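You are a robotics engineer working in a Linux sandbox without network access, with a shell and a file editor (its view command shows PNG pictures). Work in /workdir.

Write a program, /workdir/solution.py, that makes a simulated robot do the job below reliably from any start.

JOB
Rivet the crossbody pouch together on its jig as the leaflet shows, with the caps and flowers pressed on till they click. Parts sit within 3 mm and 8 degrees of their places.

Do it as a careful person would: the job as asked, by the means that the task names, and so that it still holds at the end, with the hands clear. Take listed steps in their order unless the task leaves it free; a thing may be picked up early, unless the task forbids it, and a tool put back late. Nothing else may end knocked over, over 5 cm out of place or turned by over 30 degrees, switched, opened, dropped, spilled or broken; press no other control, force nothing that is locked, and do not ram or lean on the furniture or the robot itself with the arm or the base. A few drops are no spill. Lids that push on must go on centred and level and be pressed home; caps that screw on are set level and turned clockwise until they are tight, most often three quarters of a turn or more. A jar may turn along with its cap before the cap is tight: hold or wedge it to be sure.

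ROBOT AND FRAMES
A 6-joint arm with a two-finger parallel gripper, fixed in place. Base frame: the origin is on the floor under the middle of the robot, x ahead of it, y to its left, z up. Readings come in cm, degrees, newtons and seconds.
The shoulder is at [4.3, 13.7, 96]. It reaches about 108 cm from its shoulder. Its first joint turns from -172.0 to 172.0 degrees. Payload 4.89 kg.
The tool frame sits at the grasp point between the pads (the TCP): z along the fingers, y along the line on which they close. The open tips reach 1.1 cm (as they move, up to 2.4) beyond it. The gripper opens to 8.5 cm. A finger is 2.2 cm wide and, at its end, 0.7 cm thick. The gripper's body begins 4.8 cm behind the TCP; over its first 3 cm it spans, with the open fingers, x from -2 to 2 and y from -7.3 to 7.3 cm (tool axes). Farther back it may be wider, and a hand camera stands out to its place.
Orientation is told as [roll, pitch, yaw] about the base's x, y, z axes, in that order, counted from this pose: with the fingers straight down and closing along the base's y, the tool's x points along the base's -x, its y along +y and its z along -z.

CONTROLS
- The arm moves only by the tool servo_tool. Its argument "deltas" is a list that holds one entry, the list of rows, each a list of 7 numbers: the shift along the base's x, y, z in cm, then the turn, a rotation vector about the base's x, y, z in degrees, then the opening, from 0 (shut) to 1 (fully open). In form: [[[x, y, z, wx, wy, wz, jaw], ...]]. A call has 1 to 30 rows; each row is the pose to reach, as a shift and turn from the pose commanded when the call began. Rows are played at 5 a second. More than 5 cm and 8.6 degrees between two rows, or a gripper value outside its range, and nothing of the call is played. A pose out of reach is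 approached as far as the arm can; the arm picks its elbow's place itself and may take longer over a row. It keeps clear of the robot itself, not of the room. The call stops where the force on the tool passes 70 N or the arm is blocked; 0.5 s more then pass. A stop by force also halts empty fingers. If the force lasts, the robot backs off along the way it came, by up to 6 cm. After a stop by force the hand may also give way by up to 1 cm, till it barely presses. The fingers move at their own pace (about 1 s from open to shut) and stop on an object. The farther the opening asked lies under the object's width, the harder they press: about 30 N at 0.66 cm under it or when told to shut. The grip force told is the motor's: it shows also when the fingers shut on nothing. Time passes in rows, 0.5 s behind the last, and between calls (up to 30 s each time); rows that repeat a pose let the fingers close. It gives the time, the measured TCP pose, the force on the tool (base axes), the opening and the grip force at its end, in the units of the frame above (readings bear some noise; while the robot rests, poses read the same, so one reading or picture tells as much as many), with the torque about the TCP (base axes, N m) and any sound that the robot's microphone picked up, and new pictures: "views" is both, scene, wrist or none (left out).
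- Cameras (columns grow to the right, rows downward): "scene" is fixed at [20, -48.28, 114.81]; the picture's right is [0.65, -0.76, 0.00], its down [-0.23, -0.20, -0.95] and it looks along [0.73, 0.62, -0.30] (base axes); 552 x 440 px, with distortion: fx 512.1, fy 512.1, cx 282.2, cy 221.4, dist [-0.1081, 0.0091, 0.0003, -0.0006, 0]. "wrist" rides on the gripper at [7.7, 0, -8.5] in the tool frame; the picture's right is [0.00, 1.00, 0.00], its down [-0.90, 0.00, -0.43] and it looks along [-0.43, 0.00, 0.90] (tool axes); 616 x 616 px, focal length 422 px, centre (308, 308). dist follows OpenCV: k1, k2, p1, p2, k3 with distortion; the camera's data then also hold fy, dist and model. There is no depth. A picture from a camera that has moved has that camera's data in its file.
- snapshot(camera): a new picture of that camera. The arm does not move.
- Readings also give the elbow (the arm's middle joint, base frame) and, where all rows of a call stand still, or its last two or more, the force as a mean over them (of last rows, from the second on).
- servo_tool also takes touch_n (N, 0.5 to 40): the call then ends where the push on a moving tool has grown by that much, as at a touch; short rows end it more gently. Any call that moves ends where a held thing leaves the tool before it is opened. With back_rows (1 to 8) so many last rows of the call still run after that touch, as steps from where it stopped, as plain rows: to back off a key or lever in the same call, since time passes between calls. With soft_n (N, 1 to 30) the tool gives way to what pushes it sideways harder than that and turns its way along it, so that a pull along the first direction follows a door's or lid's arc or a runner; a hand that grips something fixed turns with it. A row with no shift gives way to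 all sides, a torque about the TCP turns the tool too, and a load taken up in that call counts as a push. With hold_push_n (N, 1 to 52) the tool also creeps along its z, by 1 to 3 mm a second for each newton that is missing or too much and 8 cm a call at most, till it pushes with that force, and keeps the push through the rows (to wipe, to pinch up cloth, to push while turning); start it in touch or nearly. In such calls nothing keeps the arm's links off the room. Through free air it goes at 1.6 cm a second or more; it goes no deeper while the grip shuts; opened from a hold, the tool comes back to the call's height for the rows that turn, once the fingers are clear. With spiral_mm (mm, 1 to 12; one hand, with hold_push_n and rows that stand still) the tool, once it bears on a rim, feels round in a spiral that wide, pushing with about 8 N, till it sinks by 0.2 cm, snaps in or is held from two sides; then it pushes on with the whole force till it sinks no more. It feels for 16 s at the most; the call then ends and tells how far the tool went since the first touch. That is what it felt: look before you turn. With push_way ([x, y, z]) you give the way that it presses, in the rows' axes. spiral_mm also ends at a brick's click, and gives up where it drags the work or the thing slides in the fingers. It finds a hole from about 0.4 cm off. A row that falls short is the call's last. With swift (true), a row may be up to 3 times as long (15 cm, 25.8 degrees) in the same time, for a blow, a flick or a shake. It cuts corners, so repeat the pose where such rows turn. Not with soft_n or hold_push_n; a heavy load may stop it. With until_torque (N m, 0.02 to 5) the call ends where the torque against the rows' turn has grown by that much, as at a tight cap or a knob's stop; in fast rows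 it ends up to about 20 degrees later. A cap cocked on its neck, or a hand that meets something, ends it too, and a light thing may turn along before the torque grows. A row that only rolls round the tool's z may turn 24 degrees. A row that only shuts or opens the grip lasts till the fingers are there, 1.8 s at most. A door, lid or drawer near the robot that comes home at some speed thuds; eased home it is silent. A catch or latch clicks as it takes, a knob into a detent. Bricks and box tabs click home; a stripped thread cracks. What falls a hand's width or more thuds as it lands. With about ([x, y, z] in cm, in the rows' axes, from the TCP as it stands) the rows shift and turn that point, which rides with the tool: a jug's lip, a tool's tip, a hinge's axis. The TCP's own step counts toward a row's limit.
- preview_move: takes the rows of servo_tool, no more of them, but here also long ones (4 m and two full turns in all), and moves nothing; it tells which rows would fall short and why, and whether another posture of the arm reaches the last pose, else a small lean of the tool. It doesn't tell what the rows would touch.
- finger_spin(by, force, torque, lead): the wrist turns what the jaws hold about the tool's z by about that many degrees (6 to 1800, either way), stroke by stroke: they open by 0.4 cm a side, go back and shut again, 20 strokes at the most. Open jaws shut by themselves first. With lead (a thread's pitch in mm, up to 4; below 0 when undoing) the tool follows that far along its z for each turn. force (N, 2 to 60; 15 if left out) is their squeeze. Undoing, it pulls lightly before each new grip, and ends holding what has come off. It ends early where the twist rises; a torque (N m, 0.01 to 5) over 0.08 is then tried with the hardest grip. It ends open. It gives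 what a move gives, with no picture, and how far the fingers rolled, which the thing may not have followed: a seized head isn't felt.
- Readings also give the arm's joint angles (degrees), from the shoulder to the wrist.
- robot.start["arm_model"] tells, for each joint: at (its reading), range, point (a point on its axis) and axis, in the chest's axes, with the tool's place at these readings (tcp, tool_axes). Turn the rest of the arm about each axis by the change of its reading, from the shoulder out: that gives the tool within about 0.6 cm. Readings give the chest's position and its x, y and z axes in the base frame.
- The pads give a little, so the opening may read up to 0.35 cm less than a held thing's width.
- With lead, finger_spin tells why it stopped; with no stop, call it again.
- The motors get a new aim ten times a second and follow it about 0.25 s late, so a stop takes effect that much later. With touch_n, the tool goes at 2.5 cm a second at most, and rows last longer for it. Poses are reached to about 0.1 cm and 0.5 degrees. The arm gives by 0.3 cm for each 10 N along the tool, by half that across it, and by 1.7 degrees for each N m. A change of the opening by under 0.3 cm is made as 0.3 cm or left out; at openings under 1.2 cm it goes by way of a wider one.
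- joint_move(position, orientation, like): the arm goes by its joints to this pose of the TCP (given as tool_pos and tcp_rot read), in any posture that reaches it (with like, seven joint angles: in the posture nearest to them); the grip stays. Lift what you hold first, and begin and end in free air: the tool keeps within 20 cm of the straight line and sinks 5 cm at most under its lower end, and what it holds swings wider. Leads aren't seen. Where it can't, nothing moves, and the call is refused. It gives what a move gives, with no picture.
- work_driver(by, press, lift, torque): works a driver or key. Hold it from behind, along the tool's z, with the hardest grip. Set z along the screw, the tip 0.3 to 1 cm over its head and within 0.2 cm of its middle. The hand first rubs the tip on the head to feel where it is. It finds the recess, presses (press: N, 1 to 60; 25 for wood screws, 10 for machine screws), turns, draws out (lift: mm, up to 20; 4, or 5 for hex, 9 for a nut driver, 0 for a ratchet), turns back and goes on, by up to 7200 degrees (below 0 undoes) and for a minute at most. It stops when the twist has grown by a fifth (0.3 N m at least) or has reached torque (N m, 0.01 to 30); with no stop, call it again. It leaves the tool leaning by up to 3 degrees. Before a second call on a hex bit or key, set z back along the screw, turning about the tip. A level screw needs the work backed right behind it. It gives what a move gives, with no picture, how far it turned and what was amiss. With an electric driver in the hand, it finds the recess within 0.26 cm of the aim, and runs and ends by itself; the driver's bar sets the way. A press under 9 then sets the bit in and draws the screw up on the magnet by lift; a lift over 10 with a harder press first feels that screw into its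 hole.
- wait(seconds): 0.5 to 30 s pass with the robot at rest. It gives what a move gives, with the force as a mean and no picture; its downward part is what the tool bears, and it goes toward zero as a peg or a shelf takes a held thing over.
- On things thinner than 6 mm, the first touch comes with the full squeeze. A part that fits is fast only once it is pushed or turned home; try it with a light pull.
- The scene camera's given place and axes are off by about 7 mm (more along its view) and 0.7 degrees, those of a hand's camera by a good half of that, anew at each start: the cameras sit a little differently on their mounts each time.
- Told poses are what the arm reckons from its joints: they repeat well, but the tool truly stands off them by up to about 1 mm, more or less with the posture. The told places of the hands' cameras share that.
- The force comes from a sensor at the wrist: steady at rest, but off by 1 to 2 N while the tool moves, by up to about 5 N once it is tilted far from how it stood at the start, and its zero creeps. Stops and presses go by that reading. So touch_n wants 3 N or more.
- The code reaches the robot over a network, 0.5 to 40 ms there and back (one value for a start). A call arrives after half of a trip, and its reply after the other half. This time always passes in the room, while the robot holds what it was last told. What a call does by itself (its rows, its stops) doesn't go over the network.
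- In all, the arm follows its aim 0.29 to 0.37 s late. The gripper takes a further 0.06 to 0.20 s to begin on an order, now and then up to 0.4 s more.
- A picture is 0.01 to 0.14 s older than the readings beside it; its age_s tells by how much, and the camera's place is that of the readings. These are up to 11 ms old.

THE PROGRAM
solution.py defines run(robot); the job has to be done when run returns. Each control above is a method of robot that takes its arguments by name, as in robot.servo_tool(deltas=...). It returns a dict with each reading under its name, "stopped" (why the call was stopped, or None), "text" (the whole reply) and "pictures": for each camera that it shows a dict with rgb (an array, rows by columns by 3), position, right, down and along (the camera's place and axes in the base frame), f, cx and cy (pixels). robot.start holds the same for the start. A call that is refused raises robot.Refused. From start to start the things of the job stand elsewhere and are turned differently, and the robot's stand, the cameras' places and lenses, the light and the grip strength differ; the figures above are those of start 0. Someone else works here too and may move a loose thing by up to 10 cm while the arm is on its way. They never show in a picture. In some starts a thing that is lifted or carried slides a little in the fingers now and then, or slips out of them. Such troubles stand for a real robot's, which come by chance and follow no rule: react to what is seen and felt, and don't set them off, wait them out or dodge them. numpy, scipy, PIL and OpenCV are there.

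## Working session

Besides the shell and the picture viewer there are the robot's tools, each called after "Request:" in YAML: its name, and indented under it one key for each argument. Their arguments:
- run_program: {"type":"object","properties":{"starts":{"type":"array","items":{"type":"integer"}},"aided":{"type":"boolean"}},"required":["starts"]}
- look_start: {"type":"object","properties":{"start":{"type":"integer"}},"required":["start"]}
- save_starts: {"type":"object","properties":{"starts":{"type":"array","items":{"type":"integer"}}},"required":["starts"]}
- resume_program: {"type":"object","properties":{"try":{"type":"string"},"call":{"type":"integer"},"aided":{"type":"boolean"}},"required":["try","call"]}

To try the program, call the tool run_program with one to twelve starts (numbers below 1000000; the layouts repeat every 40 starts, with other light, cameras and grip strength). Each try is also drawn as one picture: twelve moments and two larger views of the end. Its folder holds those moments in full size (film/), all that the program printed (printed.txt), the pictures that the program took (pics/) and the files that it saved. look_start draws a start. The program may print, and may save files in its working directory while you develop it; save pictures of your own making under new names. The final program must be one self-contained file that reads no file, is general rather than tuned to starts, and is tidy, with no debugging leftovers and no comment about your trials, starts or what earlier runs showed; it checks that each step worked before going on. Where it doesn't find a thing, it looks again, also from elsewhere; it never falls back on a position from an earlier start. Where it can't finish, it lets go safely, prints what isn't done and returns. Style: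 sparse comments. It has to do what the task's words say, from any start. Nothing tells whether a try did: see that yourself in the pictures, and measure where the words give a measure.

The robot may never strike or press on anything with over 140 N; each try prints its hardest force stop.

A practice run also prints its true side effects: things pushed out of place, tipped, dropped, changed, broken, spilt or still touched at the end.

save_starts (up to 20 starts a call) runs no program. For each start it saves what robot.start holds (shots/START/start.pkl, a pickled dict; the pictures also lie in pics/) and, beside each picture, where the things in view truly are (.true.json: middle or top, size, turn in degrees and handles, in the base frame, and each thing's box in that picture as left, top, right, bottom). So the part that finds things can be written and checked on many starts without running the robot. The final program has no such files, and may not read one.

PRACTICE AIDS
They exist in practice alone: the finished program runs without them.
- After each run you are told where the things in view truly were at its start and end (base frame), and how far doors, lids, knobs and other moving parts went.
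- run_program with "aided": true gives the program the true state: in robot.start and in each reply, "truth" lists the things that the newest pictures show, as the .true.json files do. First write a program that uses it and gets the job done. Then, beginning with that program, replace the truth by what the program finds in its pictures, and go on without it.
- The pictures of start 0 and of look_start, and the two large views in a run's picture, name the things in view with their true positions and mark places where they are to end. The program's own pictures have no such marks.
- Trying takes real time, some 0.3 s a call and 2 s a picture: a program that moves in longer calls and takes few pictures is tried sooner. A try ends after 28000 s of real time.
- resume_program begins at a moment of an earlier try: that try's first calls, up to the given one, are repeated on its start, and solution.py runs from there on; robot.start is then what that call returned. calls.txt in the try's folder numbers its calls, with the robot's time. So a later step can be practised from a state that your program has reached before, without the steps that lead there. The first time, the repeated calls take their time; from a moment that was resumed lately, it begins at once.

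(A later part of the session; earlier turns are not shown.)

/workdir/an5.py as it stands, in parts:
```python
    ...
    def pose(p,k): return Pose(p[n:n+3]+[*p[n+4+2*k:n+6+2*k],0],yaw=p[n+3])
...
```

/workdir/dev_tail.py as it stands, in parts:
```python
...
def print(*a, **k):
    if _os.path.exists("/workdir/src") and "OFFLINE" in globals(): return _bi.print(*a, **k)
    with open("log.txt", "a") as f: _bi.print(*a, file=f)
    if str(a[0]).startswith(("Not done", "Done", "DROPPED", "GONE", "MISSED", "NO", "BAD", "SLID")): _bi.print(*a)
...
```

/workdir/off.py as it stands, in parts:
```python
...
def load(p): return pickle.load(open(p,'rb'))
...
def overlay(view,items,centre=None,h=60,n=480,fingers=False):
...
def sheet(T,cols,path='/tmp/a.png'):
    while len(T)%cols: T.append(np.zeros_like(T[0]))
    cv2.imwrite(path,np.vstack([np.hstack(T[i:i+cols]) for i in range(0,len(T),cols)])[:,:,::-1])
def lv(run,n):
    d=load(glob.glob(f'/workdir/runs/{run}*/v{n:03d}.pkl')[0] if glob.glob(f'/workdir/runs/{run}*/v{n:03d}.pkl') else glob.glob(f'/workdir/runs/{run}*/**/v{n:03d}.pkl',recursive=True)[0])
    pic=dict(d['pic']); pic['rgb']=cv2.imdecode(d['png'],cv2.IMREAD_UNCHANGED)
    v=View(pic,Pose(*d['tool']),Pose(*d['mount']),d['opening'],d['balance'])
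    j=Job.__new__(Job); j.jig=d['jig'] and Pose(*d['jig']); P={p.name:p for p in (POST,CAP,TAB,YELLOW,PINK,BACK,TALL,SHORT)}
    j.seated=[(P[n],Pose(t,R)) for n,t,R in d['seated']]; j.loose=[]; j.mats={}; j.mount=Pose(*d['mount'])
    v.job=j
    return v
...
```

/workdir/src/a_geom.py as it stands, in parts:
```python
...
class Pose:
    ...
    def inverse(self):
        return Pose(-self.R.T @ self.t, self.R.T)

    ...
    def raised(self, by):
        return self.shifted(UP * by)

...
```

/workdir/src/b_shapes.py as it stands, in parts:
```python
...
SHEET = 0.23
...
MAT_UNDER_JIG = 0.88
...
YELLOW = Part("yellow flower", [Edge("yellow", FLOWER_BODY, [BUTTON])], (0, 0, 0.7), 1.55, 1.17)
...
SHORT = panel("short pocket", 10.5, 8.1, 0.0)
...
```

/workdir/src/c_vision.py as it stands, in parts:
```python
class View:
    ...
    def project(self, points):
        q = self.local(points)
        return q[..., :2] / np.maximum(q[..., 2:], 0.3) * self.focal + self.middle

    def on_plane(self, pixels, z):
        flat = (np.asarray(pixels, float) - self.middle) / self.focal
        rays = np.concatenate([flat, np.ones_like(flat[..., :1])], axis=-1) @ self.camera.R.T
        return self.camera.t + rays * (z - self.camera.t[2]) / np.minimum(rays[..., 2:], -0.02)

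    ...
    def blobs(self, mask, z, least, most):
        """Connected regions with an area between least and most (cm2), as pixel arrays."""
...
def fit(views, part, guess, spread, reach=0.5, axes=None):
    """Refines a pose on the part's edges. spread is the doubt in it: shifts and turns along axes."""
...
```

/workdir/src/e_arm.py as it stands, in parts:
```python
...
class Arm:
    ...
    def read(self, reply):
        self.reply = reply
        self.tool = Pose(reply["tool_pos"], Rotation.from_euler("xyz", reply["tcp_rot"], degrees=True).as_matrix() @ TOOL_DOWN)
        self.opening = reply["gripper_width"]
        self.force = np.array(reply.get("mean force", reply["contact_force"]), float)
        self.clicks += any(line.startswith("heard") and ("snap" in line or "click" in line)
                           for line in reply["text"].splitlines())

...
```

Request:
resume_program:
  try: "020_start2"
  call: 209

```text
start 2: the program ran to its end; ended at 553 s after 90 calls; force stops 0; side effects: none; picture: runs/021_start2/film.png
truly, at the start (base frame, cm): rivet post middle [70.4, -3.8, 76.3], turned -93.0 degrees; rivet post middle [70.1, -8.0, 76.3], turned -93.0 degrees; rivet post middle [69.9, -12.1, 76.3], turned -93.0 degrees; rivet post middle [74.5, -4.0, 76.3], turned -93.0 degrees; rivet post middle [74.3, -8.2, 76.3], turned -93.0 degrees; rivet post middle [74.1, -12.4, 76.3], turned -93.0 degrees; back panel middle [78.0, 46.7, 76.2], turned -89.0 degrees; tall pocket middle [77.9, 32.7, 76.2], turned -89.0 degrees; short pocket middle [81.0, -23.7, 76.2], turned -93.0 degrees; strap tab middle [70.5, -19.2, 76.0], turned -93.0 degrees; strap tab middle [70.1, -26.2, 76.0], turned -93.0 degrees; rivet cap middle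 [78.7, -4.2, 76.0], turned -93.0 degrees; rivet cap middle [78.5, -8.4, 76.0], turned -93.0 degrees; rivet cap middle [78.3, -12.6, 76.0], turned -93.0 degrees; rivet cap middle [82.9, -4.5, 76.0], turned -93.0 degrees; rivet cap middle [82.7, -8.7, 76.0], turned -93.0 degrees
truly, at the end (base frame, cm): back panel middle [84.1, 11.6, 77.1], turned -90.0 degrees; tall pocket middle [82.2, 11.6, 77.3], turned -90.0 degrees; short pocket middle [80.1, 11.5, 77.6], turned -90.0 degrees; strap tab middle [88.8, 18.0, 77.5], turned 92.0 degrees; strap tab middle [88.9, 4.9, 77.5], turned -91.0 degrees; rivet cap middle [88.8, 15.9, 77.7], turned -96.0 degrees; rivet cap middle [84.8, 15.9, 77.7], turned -95.0 degrees; rivet cap middle [84.8, 7.1, 77.7], turned -97.0 degrees; rivet cap middle [75.3, 15.9, 77.7], turned -98.0 degrees; rivet cap middle [75.3, 7.1, 77.7], turned -95.0 degrees; felt flower middle [86.7, -5.5, 76.1], turned -94.0 degrees; felt flower middle [80.0, 9.6, 77.8], turned -90.0 degrees; rivet tray middle [77.5, -16.0, 75.6], turned -93.0 degrees; rivet jig middle [84.0, 11.5, 76.1], turned -90.0 degrees; pressing board middle [103.5, -24.5, 75.6], turned -90.0 degrees; crossbody pouch leaflet middle [108.5, 11.5, 88.3], turned -90.0 degrees
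NO shut -3.1 [86.61 -5.49] [(1.96, 32.0), (1.96, 31.9), (1.96, 31.8), (1.96, 31.9)]
NO 2.0 -3.0 [86.59 -5.52] [(2.27, 9.4), (2.27, 9.8), (2.27, 9.2), (2.27, 9.9)]
NO slow -2.4 [86.62 -5.51] [(3.08, 0.0), (2.76, 1.6), ('LEFT', 2.73, 2.1), ('LEFT', 2.55, 10.3), ('LEFT', 2.34, 0.0), (2.34, 1.4)]
NO 2.55 -2.6 [86.64 -5.46] [(2.59, 3.0), (2.59, 3.1), (2.59, 3.4), (2.59, 3.7)]
NO shut -2.6 [86.65 -5.46] [(1.96, 31.8), (1.96, 31.6), (1.96, 32.4), (1.96, 31.9)]
NO 2.0 -3.2 [86.59 -5.43] [(2.27, 10.0), (2.27, 9.6), (2.27, 10.0), (2.27, 9.9)]
NO slow -3.2 [86.68 -5.49] [(3.08, 0.2), (2.76, 2.1), (2.45, 6.5), (2.45, 6.8), (2.42, 6.1), (2.42, 6.4)]
NO 2.55 -3.3 [86.67 -5.51] [(2.69, 2.9), (2.69, 2.8), (2.69, 3.1), (2.69, 3.0)]
NO shut -3.3 [86.67 -5.51] [(1.96, 31.7), (1.96, 31.5), (1.96, 31.9), (1.96, 32.0)]
NO 2.0 -3.0 [86.66 -5.53] [(2.31, 8.8), (2.31, 8.6), (2.31, 9.2), (2.31, 8.6)]
NO slow -3.3 [86.65 -5.51] [(3.04, 0.1), (2.73, 1.7), ('LEFT', 2.45, 7.1), ('LEFT', 2.52, 10.0), ('LEFT', 2.34, 0.1), (2.34, 0.1)]
NO 2.55 -3.6 [86.7  -5.55] [('LEFT', 2.8, 6.8), (2.62, 2.5), (2.62, 3.2), (2.62, 3.3)]
```

```bash
cd /workdir && cat > st.py <<'E'
import sys,glob,re,numpy as np,collections
np.set_printoptions(precision=2,suppress=True,linewidth=170)
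D=collections.defaultdict(list); probes=collections.Counter()
for pat in sys.argv[1:]:
  for f in sorted(glob.glob(f'runs/{pat}*/log.txt')):
    run=f.split('/')[1]; part=None; prev=None
    for l in open(f):
        m=re.match(r'(close|hand|mark|after) (v\d+) ([a-z\' ]+?) \[(.*?)\] d \[(.*?)\] \[(.*?)\] \[(.*?)\]',l)
        if m:
            a=[np.array(x.split(),float) for x in m.groups()[3:]]
            D[m[1],m[3]].append((run,m[2],np.r_[a[1],a[2],a[3][0]]))
            if m[1]=='hand': part=m[3]
        if l.startswith('  probe'): probes[part,'first' if '[0. 0. 0.]' in l[:20] else 'more']+=1
        if l.startswith('  tips'): probes[part,'tips']+=1
for k in sorted(D):
    X=np.array([x[2] for x in D[k]]); med=np.median(X,0); s=np.maximum(1.48*np.median(abs(X-med),0),[.03,.03,.03,.5,.5,.5,.08])
    print(k,len(X),'med',med,'sd',s)
    if k[0]!='close':
        o=[x for x in D[k] if (abs(x[2]-med)>4*s).any()]
        for x in o[:5]: print('      ',x[0],x[1],x[2])
print(dict(probes))
E
python3 st.py 020
```

```text
('after', 'back panel') 12 med [ 0.03  0.03 -0.04 -0.03  0.01  0.02  0.94] sd [0.03 0.03 0.04 0.5  0.5  0.5  0.08]
('after', 'pink flower') 18 med [-0.03  0.01 -0.02 -0.35  0.59 -0.06  0.97] sd [0.04 0.03 0.03 0.5  0.5  0.5  0.08]
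       020_start12 v87 [-0.05 -0.14  0.01 -0.24  0.44 -0.1   0.95]
       020_start7 v87 [ 0.07  0.02 -0.02 -1.63  3.56  0.31  0.77]
('after', 'rivet cap') 82 med [ 0.05  0.    0.    0.14 -0.28  0.    0.99] sd [0.04 0.03 0.03 0.56 0.5  0.5  0.08]
('after', 'rivet post') 72 med [ 0.07  0.    0.   -0.06 -0.9   0.    1.  ] sd [0.03 0.03 0.03 0.5  0.5  0.5  0.08]
('after', 'short pocket') 12 med [ 0.04  0.01 -0.03  0.1   0.11 -0.04  1.  ] sd [0.03 0.03 0.03 0.5  0.5  0.5  0.08]
('after', 'strap tab') 23 med [ 0.01 -0.04  0.05 -0.09  0.   -0.67  0.48] sd [0.03 0.06 0.03 0.5  0.5  1.04 0.08]
('after', 'tall pocket') 12 med [-0.01  0.01  0.02 -0.07  0.03 -0.06  1.  ] sd [0.03 0.06 0.03 0.5  0.5  0.5  0.08]
('after', 'yellow flower') 20 med [ 0.08  0.01 -0.03 -0.29  2.27  0.31  0.94] sd [0.1  0.04 0.03 0.5  2.66 0.5  0.09]
('close', 'back panel') 12 med [-0.01  0.03 -0.01  0.06  0.07  0.04  0.99] sd [0.03 0.07 0.03 0.5  0.5  0.5  0.08]
('close', 'pink flower') 15 med [-0.02  0.    0.    0.    0.    0.05  0.99] sd [0.03 0.03 0.03 0.5  0.5  0.5  0.08]
('close', 'rivet cap') 68 med [-0.04  0.01  0.    0.    0.    0.    0.97] sd [0.04 0.04 0.03 0.5  0.5  0.5  0.08]
('close', 'rivet post') 78 med [-0.02  0.01  0.    0.    0.    0.    1.  ] sd [0.03 0.03 0.03 0.5  0.5  0.5  0.08]
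('close', 'short pocket') 12 med [-0.03  0.04  0.01  0.03 -0.1   0.03  1.  ] sd [0.03 0.08 0.04 0.5  0.5  0.5  0.08]
('close', 'strap tab') 24 med [ 0.03  0.    0.    0.    0.   -0.32  0.86] sd [0.04 0.03 0.03 0.5  0.5  0.5  0.08]
('close', 'tall pocket') 13 med [ 0.03 -0.01 -0.03  0.01  0.06  0.01  1.  ] sd [0.03 0.03 0.03 0.5  0.5  0.5  0.08]
('close', 'yellow flower') 19 med [-0.01  0.02  0.    0.    0.    0.    0.98] sd [0.04 0.03 0.03 0.5  0.5  0.5  0.08]
('hand', 'back panel') 24 med [-0.01 -0.01  0.01 -0.03 -0.13 -0.04  0.99] sd [0.03 0.03 0.03 0.5  0.5  0.5  0.08]
('hand', 'pink flower') 18 med [ 0.03  0.01 -0.01  0.05  0.21 -0.11  0.68] sd [0.03 0.03 0.03 0.5  0.5  0.5  0.27]
('hand', 'rivet cap') 133 med [-0.02  0.01 -0.01  0.    0.1   0.    0.92] sd [0.03 0.03 0.03 0.5  0.5  0.5  0.08]
('hand', 'rivet post') 147 med [-0.04  0.01  0.    0.01  0.    0.    0.91] sd [0.03 0.03 0.03 0.5  0.5  0.5  0.12]
('hand', 'short pocket') 24 med [ 0.01  0.    0.01  0.06  0.03 -0.17  1.  ] sd [0.03 0.03 0.03 0.5  0.5  0.5  0.08]
       020_start6 v51 [ 0.03 -0.02  0.02  0.15 -2.11 -1.03  1.  ]
('hand', 'strap tab') 47 med [ 0.01  0.04  0.    0.14 -0.22  0.16  0.81] sd [0.03 0.03 0.03 0.5  0.5  1.12 0.22]
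('hand', 'tall pocket') 25 med [-0.01  0.    0.01  0.02 -0.08 -0.07  1.  ] sd [0.03 0.03 0.03 0.5  0.5  0.5  0.08]
('hand', 'yellow flower') 20 med [ 0.06  0.01 -0.01  0.07  0.36  0.01  0.87] sd [0.03 0.03 0.03 0.5  0.5  0.5  0.1 ]
('mark', "post's tip") 89 med [0.01 0.   0.   0.   0.   0.   1.  ] sd [0.03 0.03 0.03 0.5  0.5  0.5  0.08]
('mark', 'short pocket') 19 med [ 0.13 -0.01  0.    0.    0.   -0.02  0.96] sd [0.06 0.04 0.03 0.5  0.5  0.5  0.08]
       020_start0 v84 [-0.1  -0.06  0.    0.    0.    0.13  0.44]
       020_start2 v80 [-0.1   0.01  0.01  0.    0.    0.    0.43]
       020_start22 v80 [-0.09 -0.03 -0.    0.   -0.01  0.06  0.45]
('mark', 'socket ring') 72 med [0. 0. 0. 0. 0. 0. 1.] sd [0.03 0.03 0.03 0.5  0.5  0.5  0.08]
{('rivet post', 'first'): 72, ('back panel', 'first'): 12, ('tall pocket', 'first'): 12, ('short pocket', 'first'): 12, ('strap tab', 'first'): 23, ('rivet cap', 'first'): 66, ('yellow flower', 'first'): 10, ('yellow flower', 'tips'): 10, ('pink flower', 'first'): 9, ('pink flower', 'tips'): 9, ('rivet cap', 'tips'): 16, ('rivet post', 'more'): 13}
```

```bash
cd /workdir && grep -n "DROPPED cap" -A32 runs/020_start3/log.txt | cut -c1-230 | grep -v "hand\|mark\|probe"; grep -h "probe" runs/020*/log.txt | grep -v "probe \[0. 0. 0.\]" | cut -c1-80; grep -h "DROPPED" -A2 runs/020_start{0,3,6}/log.txt | grep -v flower | cut -c1-150 | head -24
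```

```text
134:DROPPED cap 2 [ 8.71 -5.8   5.06]
135-note v65 [('pfl', 9.8, -16.0), ('rca', 2.0, -15.1), ('rca', 4.3, -7.2), ('rca', 6.0, -19.4), ('rca', 6.2, -15.1), ('rca', 9.9, -21.4)]
136-close v66 rivet cap [87.18  6.34 75.52] d [-0.05  0.02 -0.  ] [0. 0. 0.] [1.] [79]
137-grip rivet cap 1.22 33.2 [ 0.   -0.04  0.01] [-0.59  0.04  1.04] lean 18 78.7
142-   ! 367.8 ['heard: snap'] [-3.1 -0.2 14.3]
143-  push 1.0 [ 0.05  0.01 -0.14] [-3.1 -0.2 14.3]
144-after v69 rivet cap [98.84 16.95 77.17] d [ 0.11 -0.01 -0.  ] [-0.29 -0.57  0.  ] [0.99] [81]
145-== step 13 call 193 t 372.3
146-close v70 rivet cap [89.49 14.17 76.4 ] d [-0.04  0.01 -0.  ] [ 0.  0. -0.] [0.94] [79]
147-grip rivet cap 1.1 32.8 [-0.01 -0.02 -0.05] [-0.61  0.    0.97] lean 18 71.0
152-   ! 388.3 ['heard: snap'] [-4.2 -0.4 14.7]
153-  push 1.0 [ 0.03  0.01 -0.14] [-4.2 -0.4 14.7]
154-after v73 rivet cap [94.84 25.79 77.17] d [ 0.05 -0.01 -0.  ] [ 0.69 -0.02 -0.  ] [1.] [81]
155-== step 14 call 205 t 392.8
156-close v74 rivet cap [91.21  2.01 75.52] d [-0.06  0.02 -0.  ] [0. 0. 0.] [0.99] [80]
157-grip rivet cap 1.22 32.8 [-0.06 -0.02  0.03] [-0.79  0.14  0.82] lean 18 70.2
162-   ! 409.7 ['heard: snap'] [-4.  -0.3 15.6]
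163-  push 1.0 [ 0.05  0.   -0.12] [-4.  -0.3 15.6]
164-after v77 rivet cap [94.85 17.04 77.17] d [0.11 0.03 0.  ] [-0.24  0.13  0.  ] [1.] [80]
165-== step 15 call 217 t 414.4
166-close v78 rivet cap [91.34  6.3  75.52] d [-0.1   0.01 -0.  ] [0. 0. 0.] [0.99] [80]
  probe [-0.11  0.    0.  ] [-0.02 -0.05  0.5 ] [ 0.   -0.03  0.17] [ 0.06 -0.07
  probe [0.11 0.   0.  ] [ 0.03 -0.02  0.44] [ 0.03 -0.01  0.36] [ 0.06 -0.27 -0
  probe [-0.05  0.1   0.  ] [ 0.01 -0.03  0.51] [ 0.02 -0.04  0.15] [ 0.06 -0.17
  probe [ 0.05 -0.1   0.  ] [-0.04 -0.01  0.49] [-0.04  0.04  0.31] [ 0.06 -0.27
  probe [-0.06 -0.1   0.  ] [0.04 0.05 0.47] [-0.03  0.1   0.14] [-0.32 -0.07 -0
  probe [0.06 0.1  0.  ] [0.01 0.03 0.53] [-0.01  0.04  0.34] [-0.23 -0.07 -0.16
  probe [0.21 0.   0.  ] [0.01 0.   0.51] [-0.01 -0.01  0.36] [ 0.34  0.03 -0.17
  probe [0.17 0.12 0.  ] [-0.02  0.    0.46] [-0.02 -0.01  0.36] [ 0.34  0.03 -0
  probe [0.06 0.2  0.  ] [-0.01 -0.02  0.52] [0.04 0.01 0.37] [ 0.06 -0.17  0.23
  probe [-0.06  0.2   0.  ] [-0.03  0.    0.47] [-0.02 -0.01  0.37] [ 0.06 -0.17
  probe [-0.17  0.12  0.  ] [-0.03  0.03  0.52] [ 0.02 -0.03  0.3 ] [-0.04 -0.27
  probe [-0.21  0.    0.  ] [ 0.   -0.02  0.56] [ 0.09 -0.03  0.14] [-0.04 -0.27
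  probe [-0.17 -0.12  0.  ] [-0.01  0.03  0.52] [0.06 0.08 0.12] [ 0.06 -0.07  0
DROPPED post 3 [-5.14 -1.54  5.39]
note v19 [('rpo', -5.8, -7.8), ('rpo', -3.0, -17.2), ('rca', 1.2, -17.2), ('rca', 5.3, -21.4), ('rca', 5.4, -17.3), ('rca', 9.7, -23.6)]
close v20 rivet post [79.45  8.79 75.04] d [ 0.01  0.03 -0.  ] [ 0. -0.  0.] [1.] [84]
--
DROPPED post 1 [ -7.13 -23.26   3.63]
note v10 [('pfl', 9.6, -16.3), ('sta', -6.2, -30.2), ('rpo', -6.9, -23.3), ('rpo', -6.8, -19.1), ('rpo', -6.6, -14.9), ('rpo', -2.7, -23.4), ('rpo', -
close v11 rivet post [78.34 -1.85 75.52] d [-0.01  0.01 -0.  ] [-0. -0. -0.] [1.] [85]
--
DROPPED post 4 [ 0.34 -7.75  5.37]
note v25 [('pfl', 9.6, -16.3), ('rpo', -2.6, -19.2), ('rpo', -2.4, -15.0), ('rpo', -1.4, -13.0), ('rca', 1.6, -19.4), ('rca', 1.8, -15.2), ('rca', 5.7
close v26 rivet post [82.71  2.19 75.52] d [ 0.   -0.02 -0.  ] [ 0. -0.  0.] [1.] [85]
--
DROPPED cap 2 [ 8.71 -5.8   5.06]
note v65 [('pfl', 9.8, -16.0), ('rca', 2.0, -15.1), ('rca', 4.3, -7.2), ('rca', 6.0, -19.4), ('rca', 6.2, -15.1), ('rca', 9.9, -21.4)]
close v66 rivet cap [87.18  6.34 75.52] d [-0.05  0.02 -0.  ] [0. 0. 0.] [1.] [79]
--
note v89 [('pfl', 9.8, -16.0), ('yfl', 9.6, -22.0)]
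--
note v91 [('pfl', 9.8, -16.0), ('yfl', 9.5, -21.9)]
--
note v93 [('pfl', 9.8, -16.0), ('yfl', 9.5, -21.9)]
--
note v95 [('pfl', 9.8, -16.0), ('yfl', 9.5, -21.9)]
--
```

```bash
cd /workdir && f=$(grep -l "probe \[0.21" runs/020*/log.txt); echo $f; grep -B12 -m1 "probe \[-0.11" $f | cut -c1-150; grep -A3 "probe \[-0.17 -0.12" $f | cut -c1-150;  grep -A9 "close v20 rivet post" runs/020_start0/log.txt | cut -c1-150; python3 - <<'E'
import json,glob
s=set()
for f in glob.glob('/workdir/shots/*/pics/*true.json'):
    for t in json.load(open(f))['things']:
        if 'tray' in t['name'] or 'jig' in t['name'] or 'board' in t['name']: s.add((t['name'],tuple(t['size']),tuple(t['foot_top_z'])))
print(s)
E
```

```text
runs/020_start3/log.txt
hand v32 rivet post [85.26 25.89 77.1 ] d [-0.04  0.02 -0.01] [-0.   -0.25  0.01] [0.91] [43]
mark v32 socket ring [85.26 25.8  76.4 ] d [-0.01  0.   -0.  ] [0. 0. 0.] [1. 1.] [63 50]
  probe [0. 0. 0.] [ 0.02 -0.02  0.44] [ 0.04 -0.01  0.06] [-0.19 -0.05 -0.05] [-0.6  0.2  3.1]
after v33 rivet post [85.38 25.79 76.1 ] d [ 0.1  -0.02 -0.  ] [ 0.03 -1.19  0.  ] [1.] [88]
== step 5 call 68 t 137.8
close v34 rivet post [83.81  8.43 75.52] d [-0.08  0.   -0.  ] [-0. -0.  0.] [1.] [86]
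   ! 142.3 ['stopped in row 8: the force on the tool changed by as much as was asked; the commanded pose now lies on the ro'] [-0.4  0.8  1.5]
grip rivet post 0.76 32.3 [-0.03  0.07  0.26] [-1.32  1.2   3.2 ] lean 18 85.7
hand v35 rivet post [83.85  8.46 76.87] d [-0.    0.01 -0.01] [-0.03 -0.5   0.  ] [1.] [41]
hand v36 rivet post [85.3  17.   77.11] d [-0.01  0.02 -0.  ] [-0.04 -0.17  0.  ] [0.57] [42]
mark v36 socket ring [85.26 17.   76.4 ] d [-0.01  0.   -0.  ] [-0.  0.  0.] [1. 1.] [63 51]
  probe [0. 0. 0.] [-0.01  0.    0.5 ] [0.   0.   0.32] [ 0.06 -0.27  0.23] [-2.8  0.1  7.4]
  probe [-0.11  0.    0.  ] [-0.02 -0.05  0.5 ] [ 0.   -0.03  0.17] [ 0.06 -0.07 -0.27] [-1.4  0.2  3.8]
  probe [-0.17 -0.12  0.  ] [-0.01  0.03  0.52] [0.06 0.08 0.12] [ 0.06 -0.07  0.23] [0.7 1.9 3. ]
after v37 rivet post [85.3  16.98 76.1 ] d [ 0.   -0.03 -0.  ] [ 0.38 -2.02  0.  ] [0.83] [86]
== step 6 call 109 t 199.7
note v38 [('bpa', 9.0, 33.7), ('tpo', 6.0, 19.8)]
close v20 rivet post [79.45  8.79 75.04] d [ 0.01  0.03 -0.  ] [ 0. -0.  0.] [1.] [84]
grip rivet post 0.48 27.1 [ 0.   -0.02 -0.01] [-0.63  0.28  0.2 ] lean 18 94.5
hand v21 rivet post [79.4   8.74 76.5 ] d [-0.06  0.    0.  ] [-0.02  0.14  0.01] [1.] [33]
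hand v22 rivet post [94.78 21.   77.15] d [-0.06  0.01  0.  ] [0.   0.09 0.  ] [0.97] [32]
mark v22 socket ring [94.8  20.92 76.44] d [-0.03 -0.01 -0.  ] [ 0. -0.  0.] [1. 1.] [62 50]
  probe [0. 0. 0.] [-0.04  0.02  0.49] [-0.05  0.03  0.05] [0.   0.09 0.  ] [-0.9  0.5  2.9]
after v23 rivet post [94.82 20.92 76.14] d [ 0.02 -0.01 -0.  ] [0.35 0.11 0.  ] [1.] [86]
== step 3 call 43 t 88.6
close v24 rivet post [82.3  -0.62 75.56] d [ 0.1  -0.03  0.  ] [-0. -0. -0.] [1.] [83]
grip rivet post 0.48 27.5 [-0.01  0.02 -0.03] [-0.47  0.51  0.57] lean 18 90.1
{('rivet tray', (30.0, 22.0, 1.3), (75.0, 76.3))}
```

```bash
cd /workdir && cat > /tmp/m4.py <<'E'
exec(open('/workdir/off.py').read())
T=[]
for run,ns in (('020_start3',(8,38)),('020_start12',(8,33))):
  for n in ns:
    v=lv(run,n); j=v.job; side=-1 if n==8 else 1
    U,V=np.meshgrid(np.arange(20,-14,-.1),np.arange(22,-22,-.1)+side*27,indexing='ij')
    im=cv2.remap(np.asarray(v.picture['rgb']),np.float32(v.project(j.jig(np.stack([U,V,np.full_like(U,-.08)],-1)))),None,cv2.INTER_LINEAR)
    z=j.jig.t[2]-MAT_UNDER_JIG
    mats=list(v.blobs(v['green']>.04,z,60,1000)); sp=j.jig.inverse()(v.on_plane(np.vstack(mats),z)); sp=sp[np.sign(sp[:,1])==side]
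    print(run,n,cv2.minAreaRect(np.float32(sp[:,:2])))
    for k in range(0,440,50): cv2.line(im,(k,0),(k,6),(255,0,0))
    T.append(im)
sheet(T,4)
E
python3 /tmp/m4.py
```

```text
020_start3 8 ((0.6700115203857422, -26.96329116821289), (28.343833923339844, 20.267778396606445), 87.93079376220703)
020_start3 38 ((1.1917362213134766, 26.893856048583984), (28.404468536376953, 20.31707000732422), 88.71147155761719)
020_start12 8 ((2.1362762451171875, -28.857690811157227), (20.319616317749023, 28.390405654907227), 1.059047818183899)
020_start12 33 ((1.3366146087646484, 29.81108856201172), (28.413408279418945, 20.352161407470703), 88.00653076171875)
```

View /tmp/a.png

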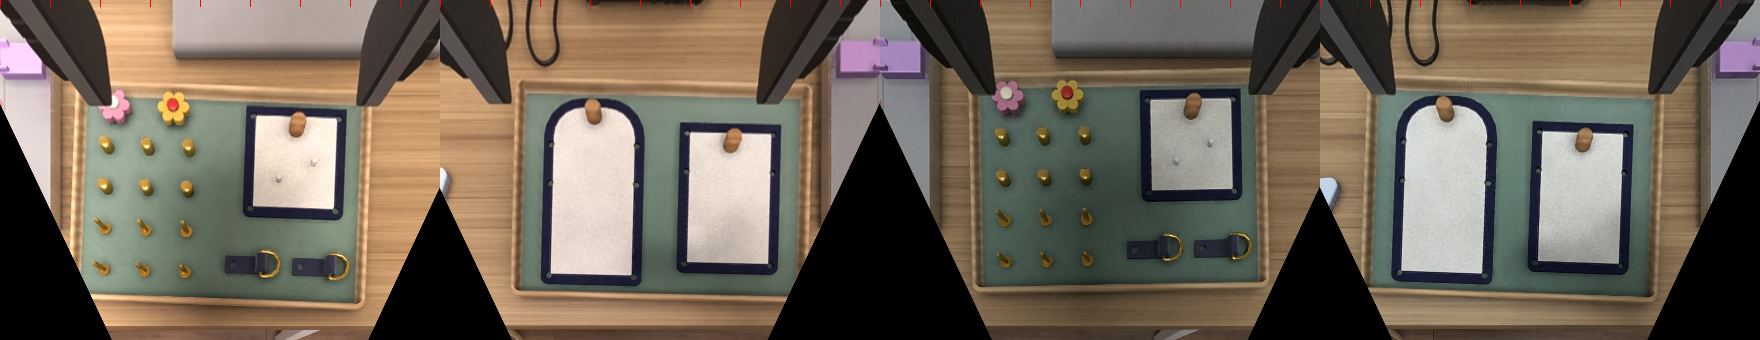

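```bash
cd /workdir
cat > /tmp/m3.py <<'E'
exec(open('/workdir/off.py').read())
T=[]
for run,n in (('019_start1',81),('019_start1',82),('019_start1',88),('020_start2',80)):
    v=lv(run,n); j=v.job
    if run=='020_start2':
        f=fit(v,SHORT,j.jig.raised(2*SHEET),(.15,.15,.01,.02,.02,1),.25); print(j.jig.inverse()(f.pose.t),f.shares,f.counts); T.append(overlay(v,[(SHORT.edges,f.pose)],None,308,500)); continue
    f=fit(v,YELLOW,j.jig*Pose((4.8,-1.9,.7)),(0.2,0.2,0.1,2,2,4),.3); print(j.jig.inverse()(f.pose.t),f.pose.slant,f.shares)
    T.append(overlay(v,[(YELLOW.edges,f.pose)],f.place,80,500))
sheet(T,4)
E
python3 /tmp/m3.py
```

```text
[ 4.934 -1.899  0.754] 0.6960418330872261 [0.989]
[ 4.923 -1.927  0.661] 5.189714441686521 [0.777]
[ 4.913 -1.887  0.624] 3.2117652853673726 [0.896]
[-0.098  0.006  0.466] [0.415 0.749 0.29  0.    0.    0.143 0.14 ] [386 415  31  13   0  42  43]
```

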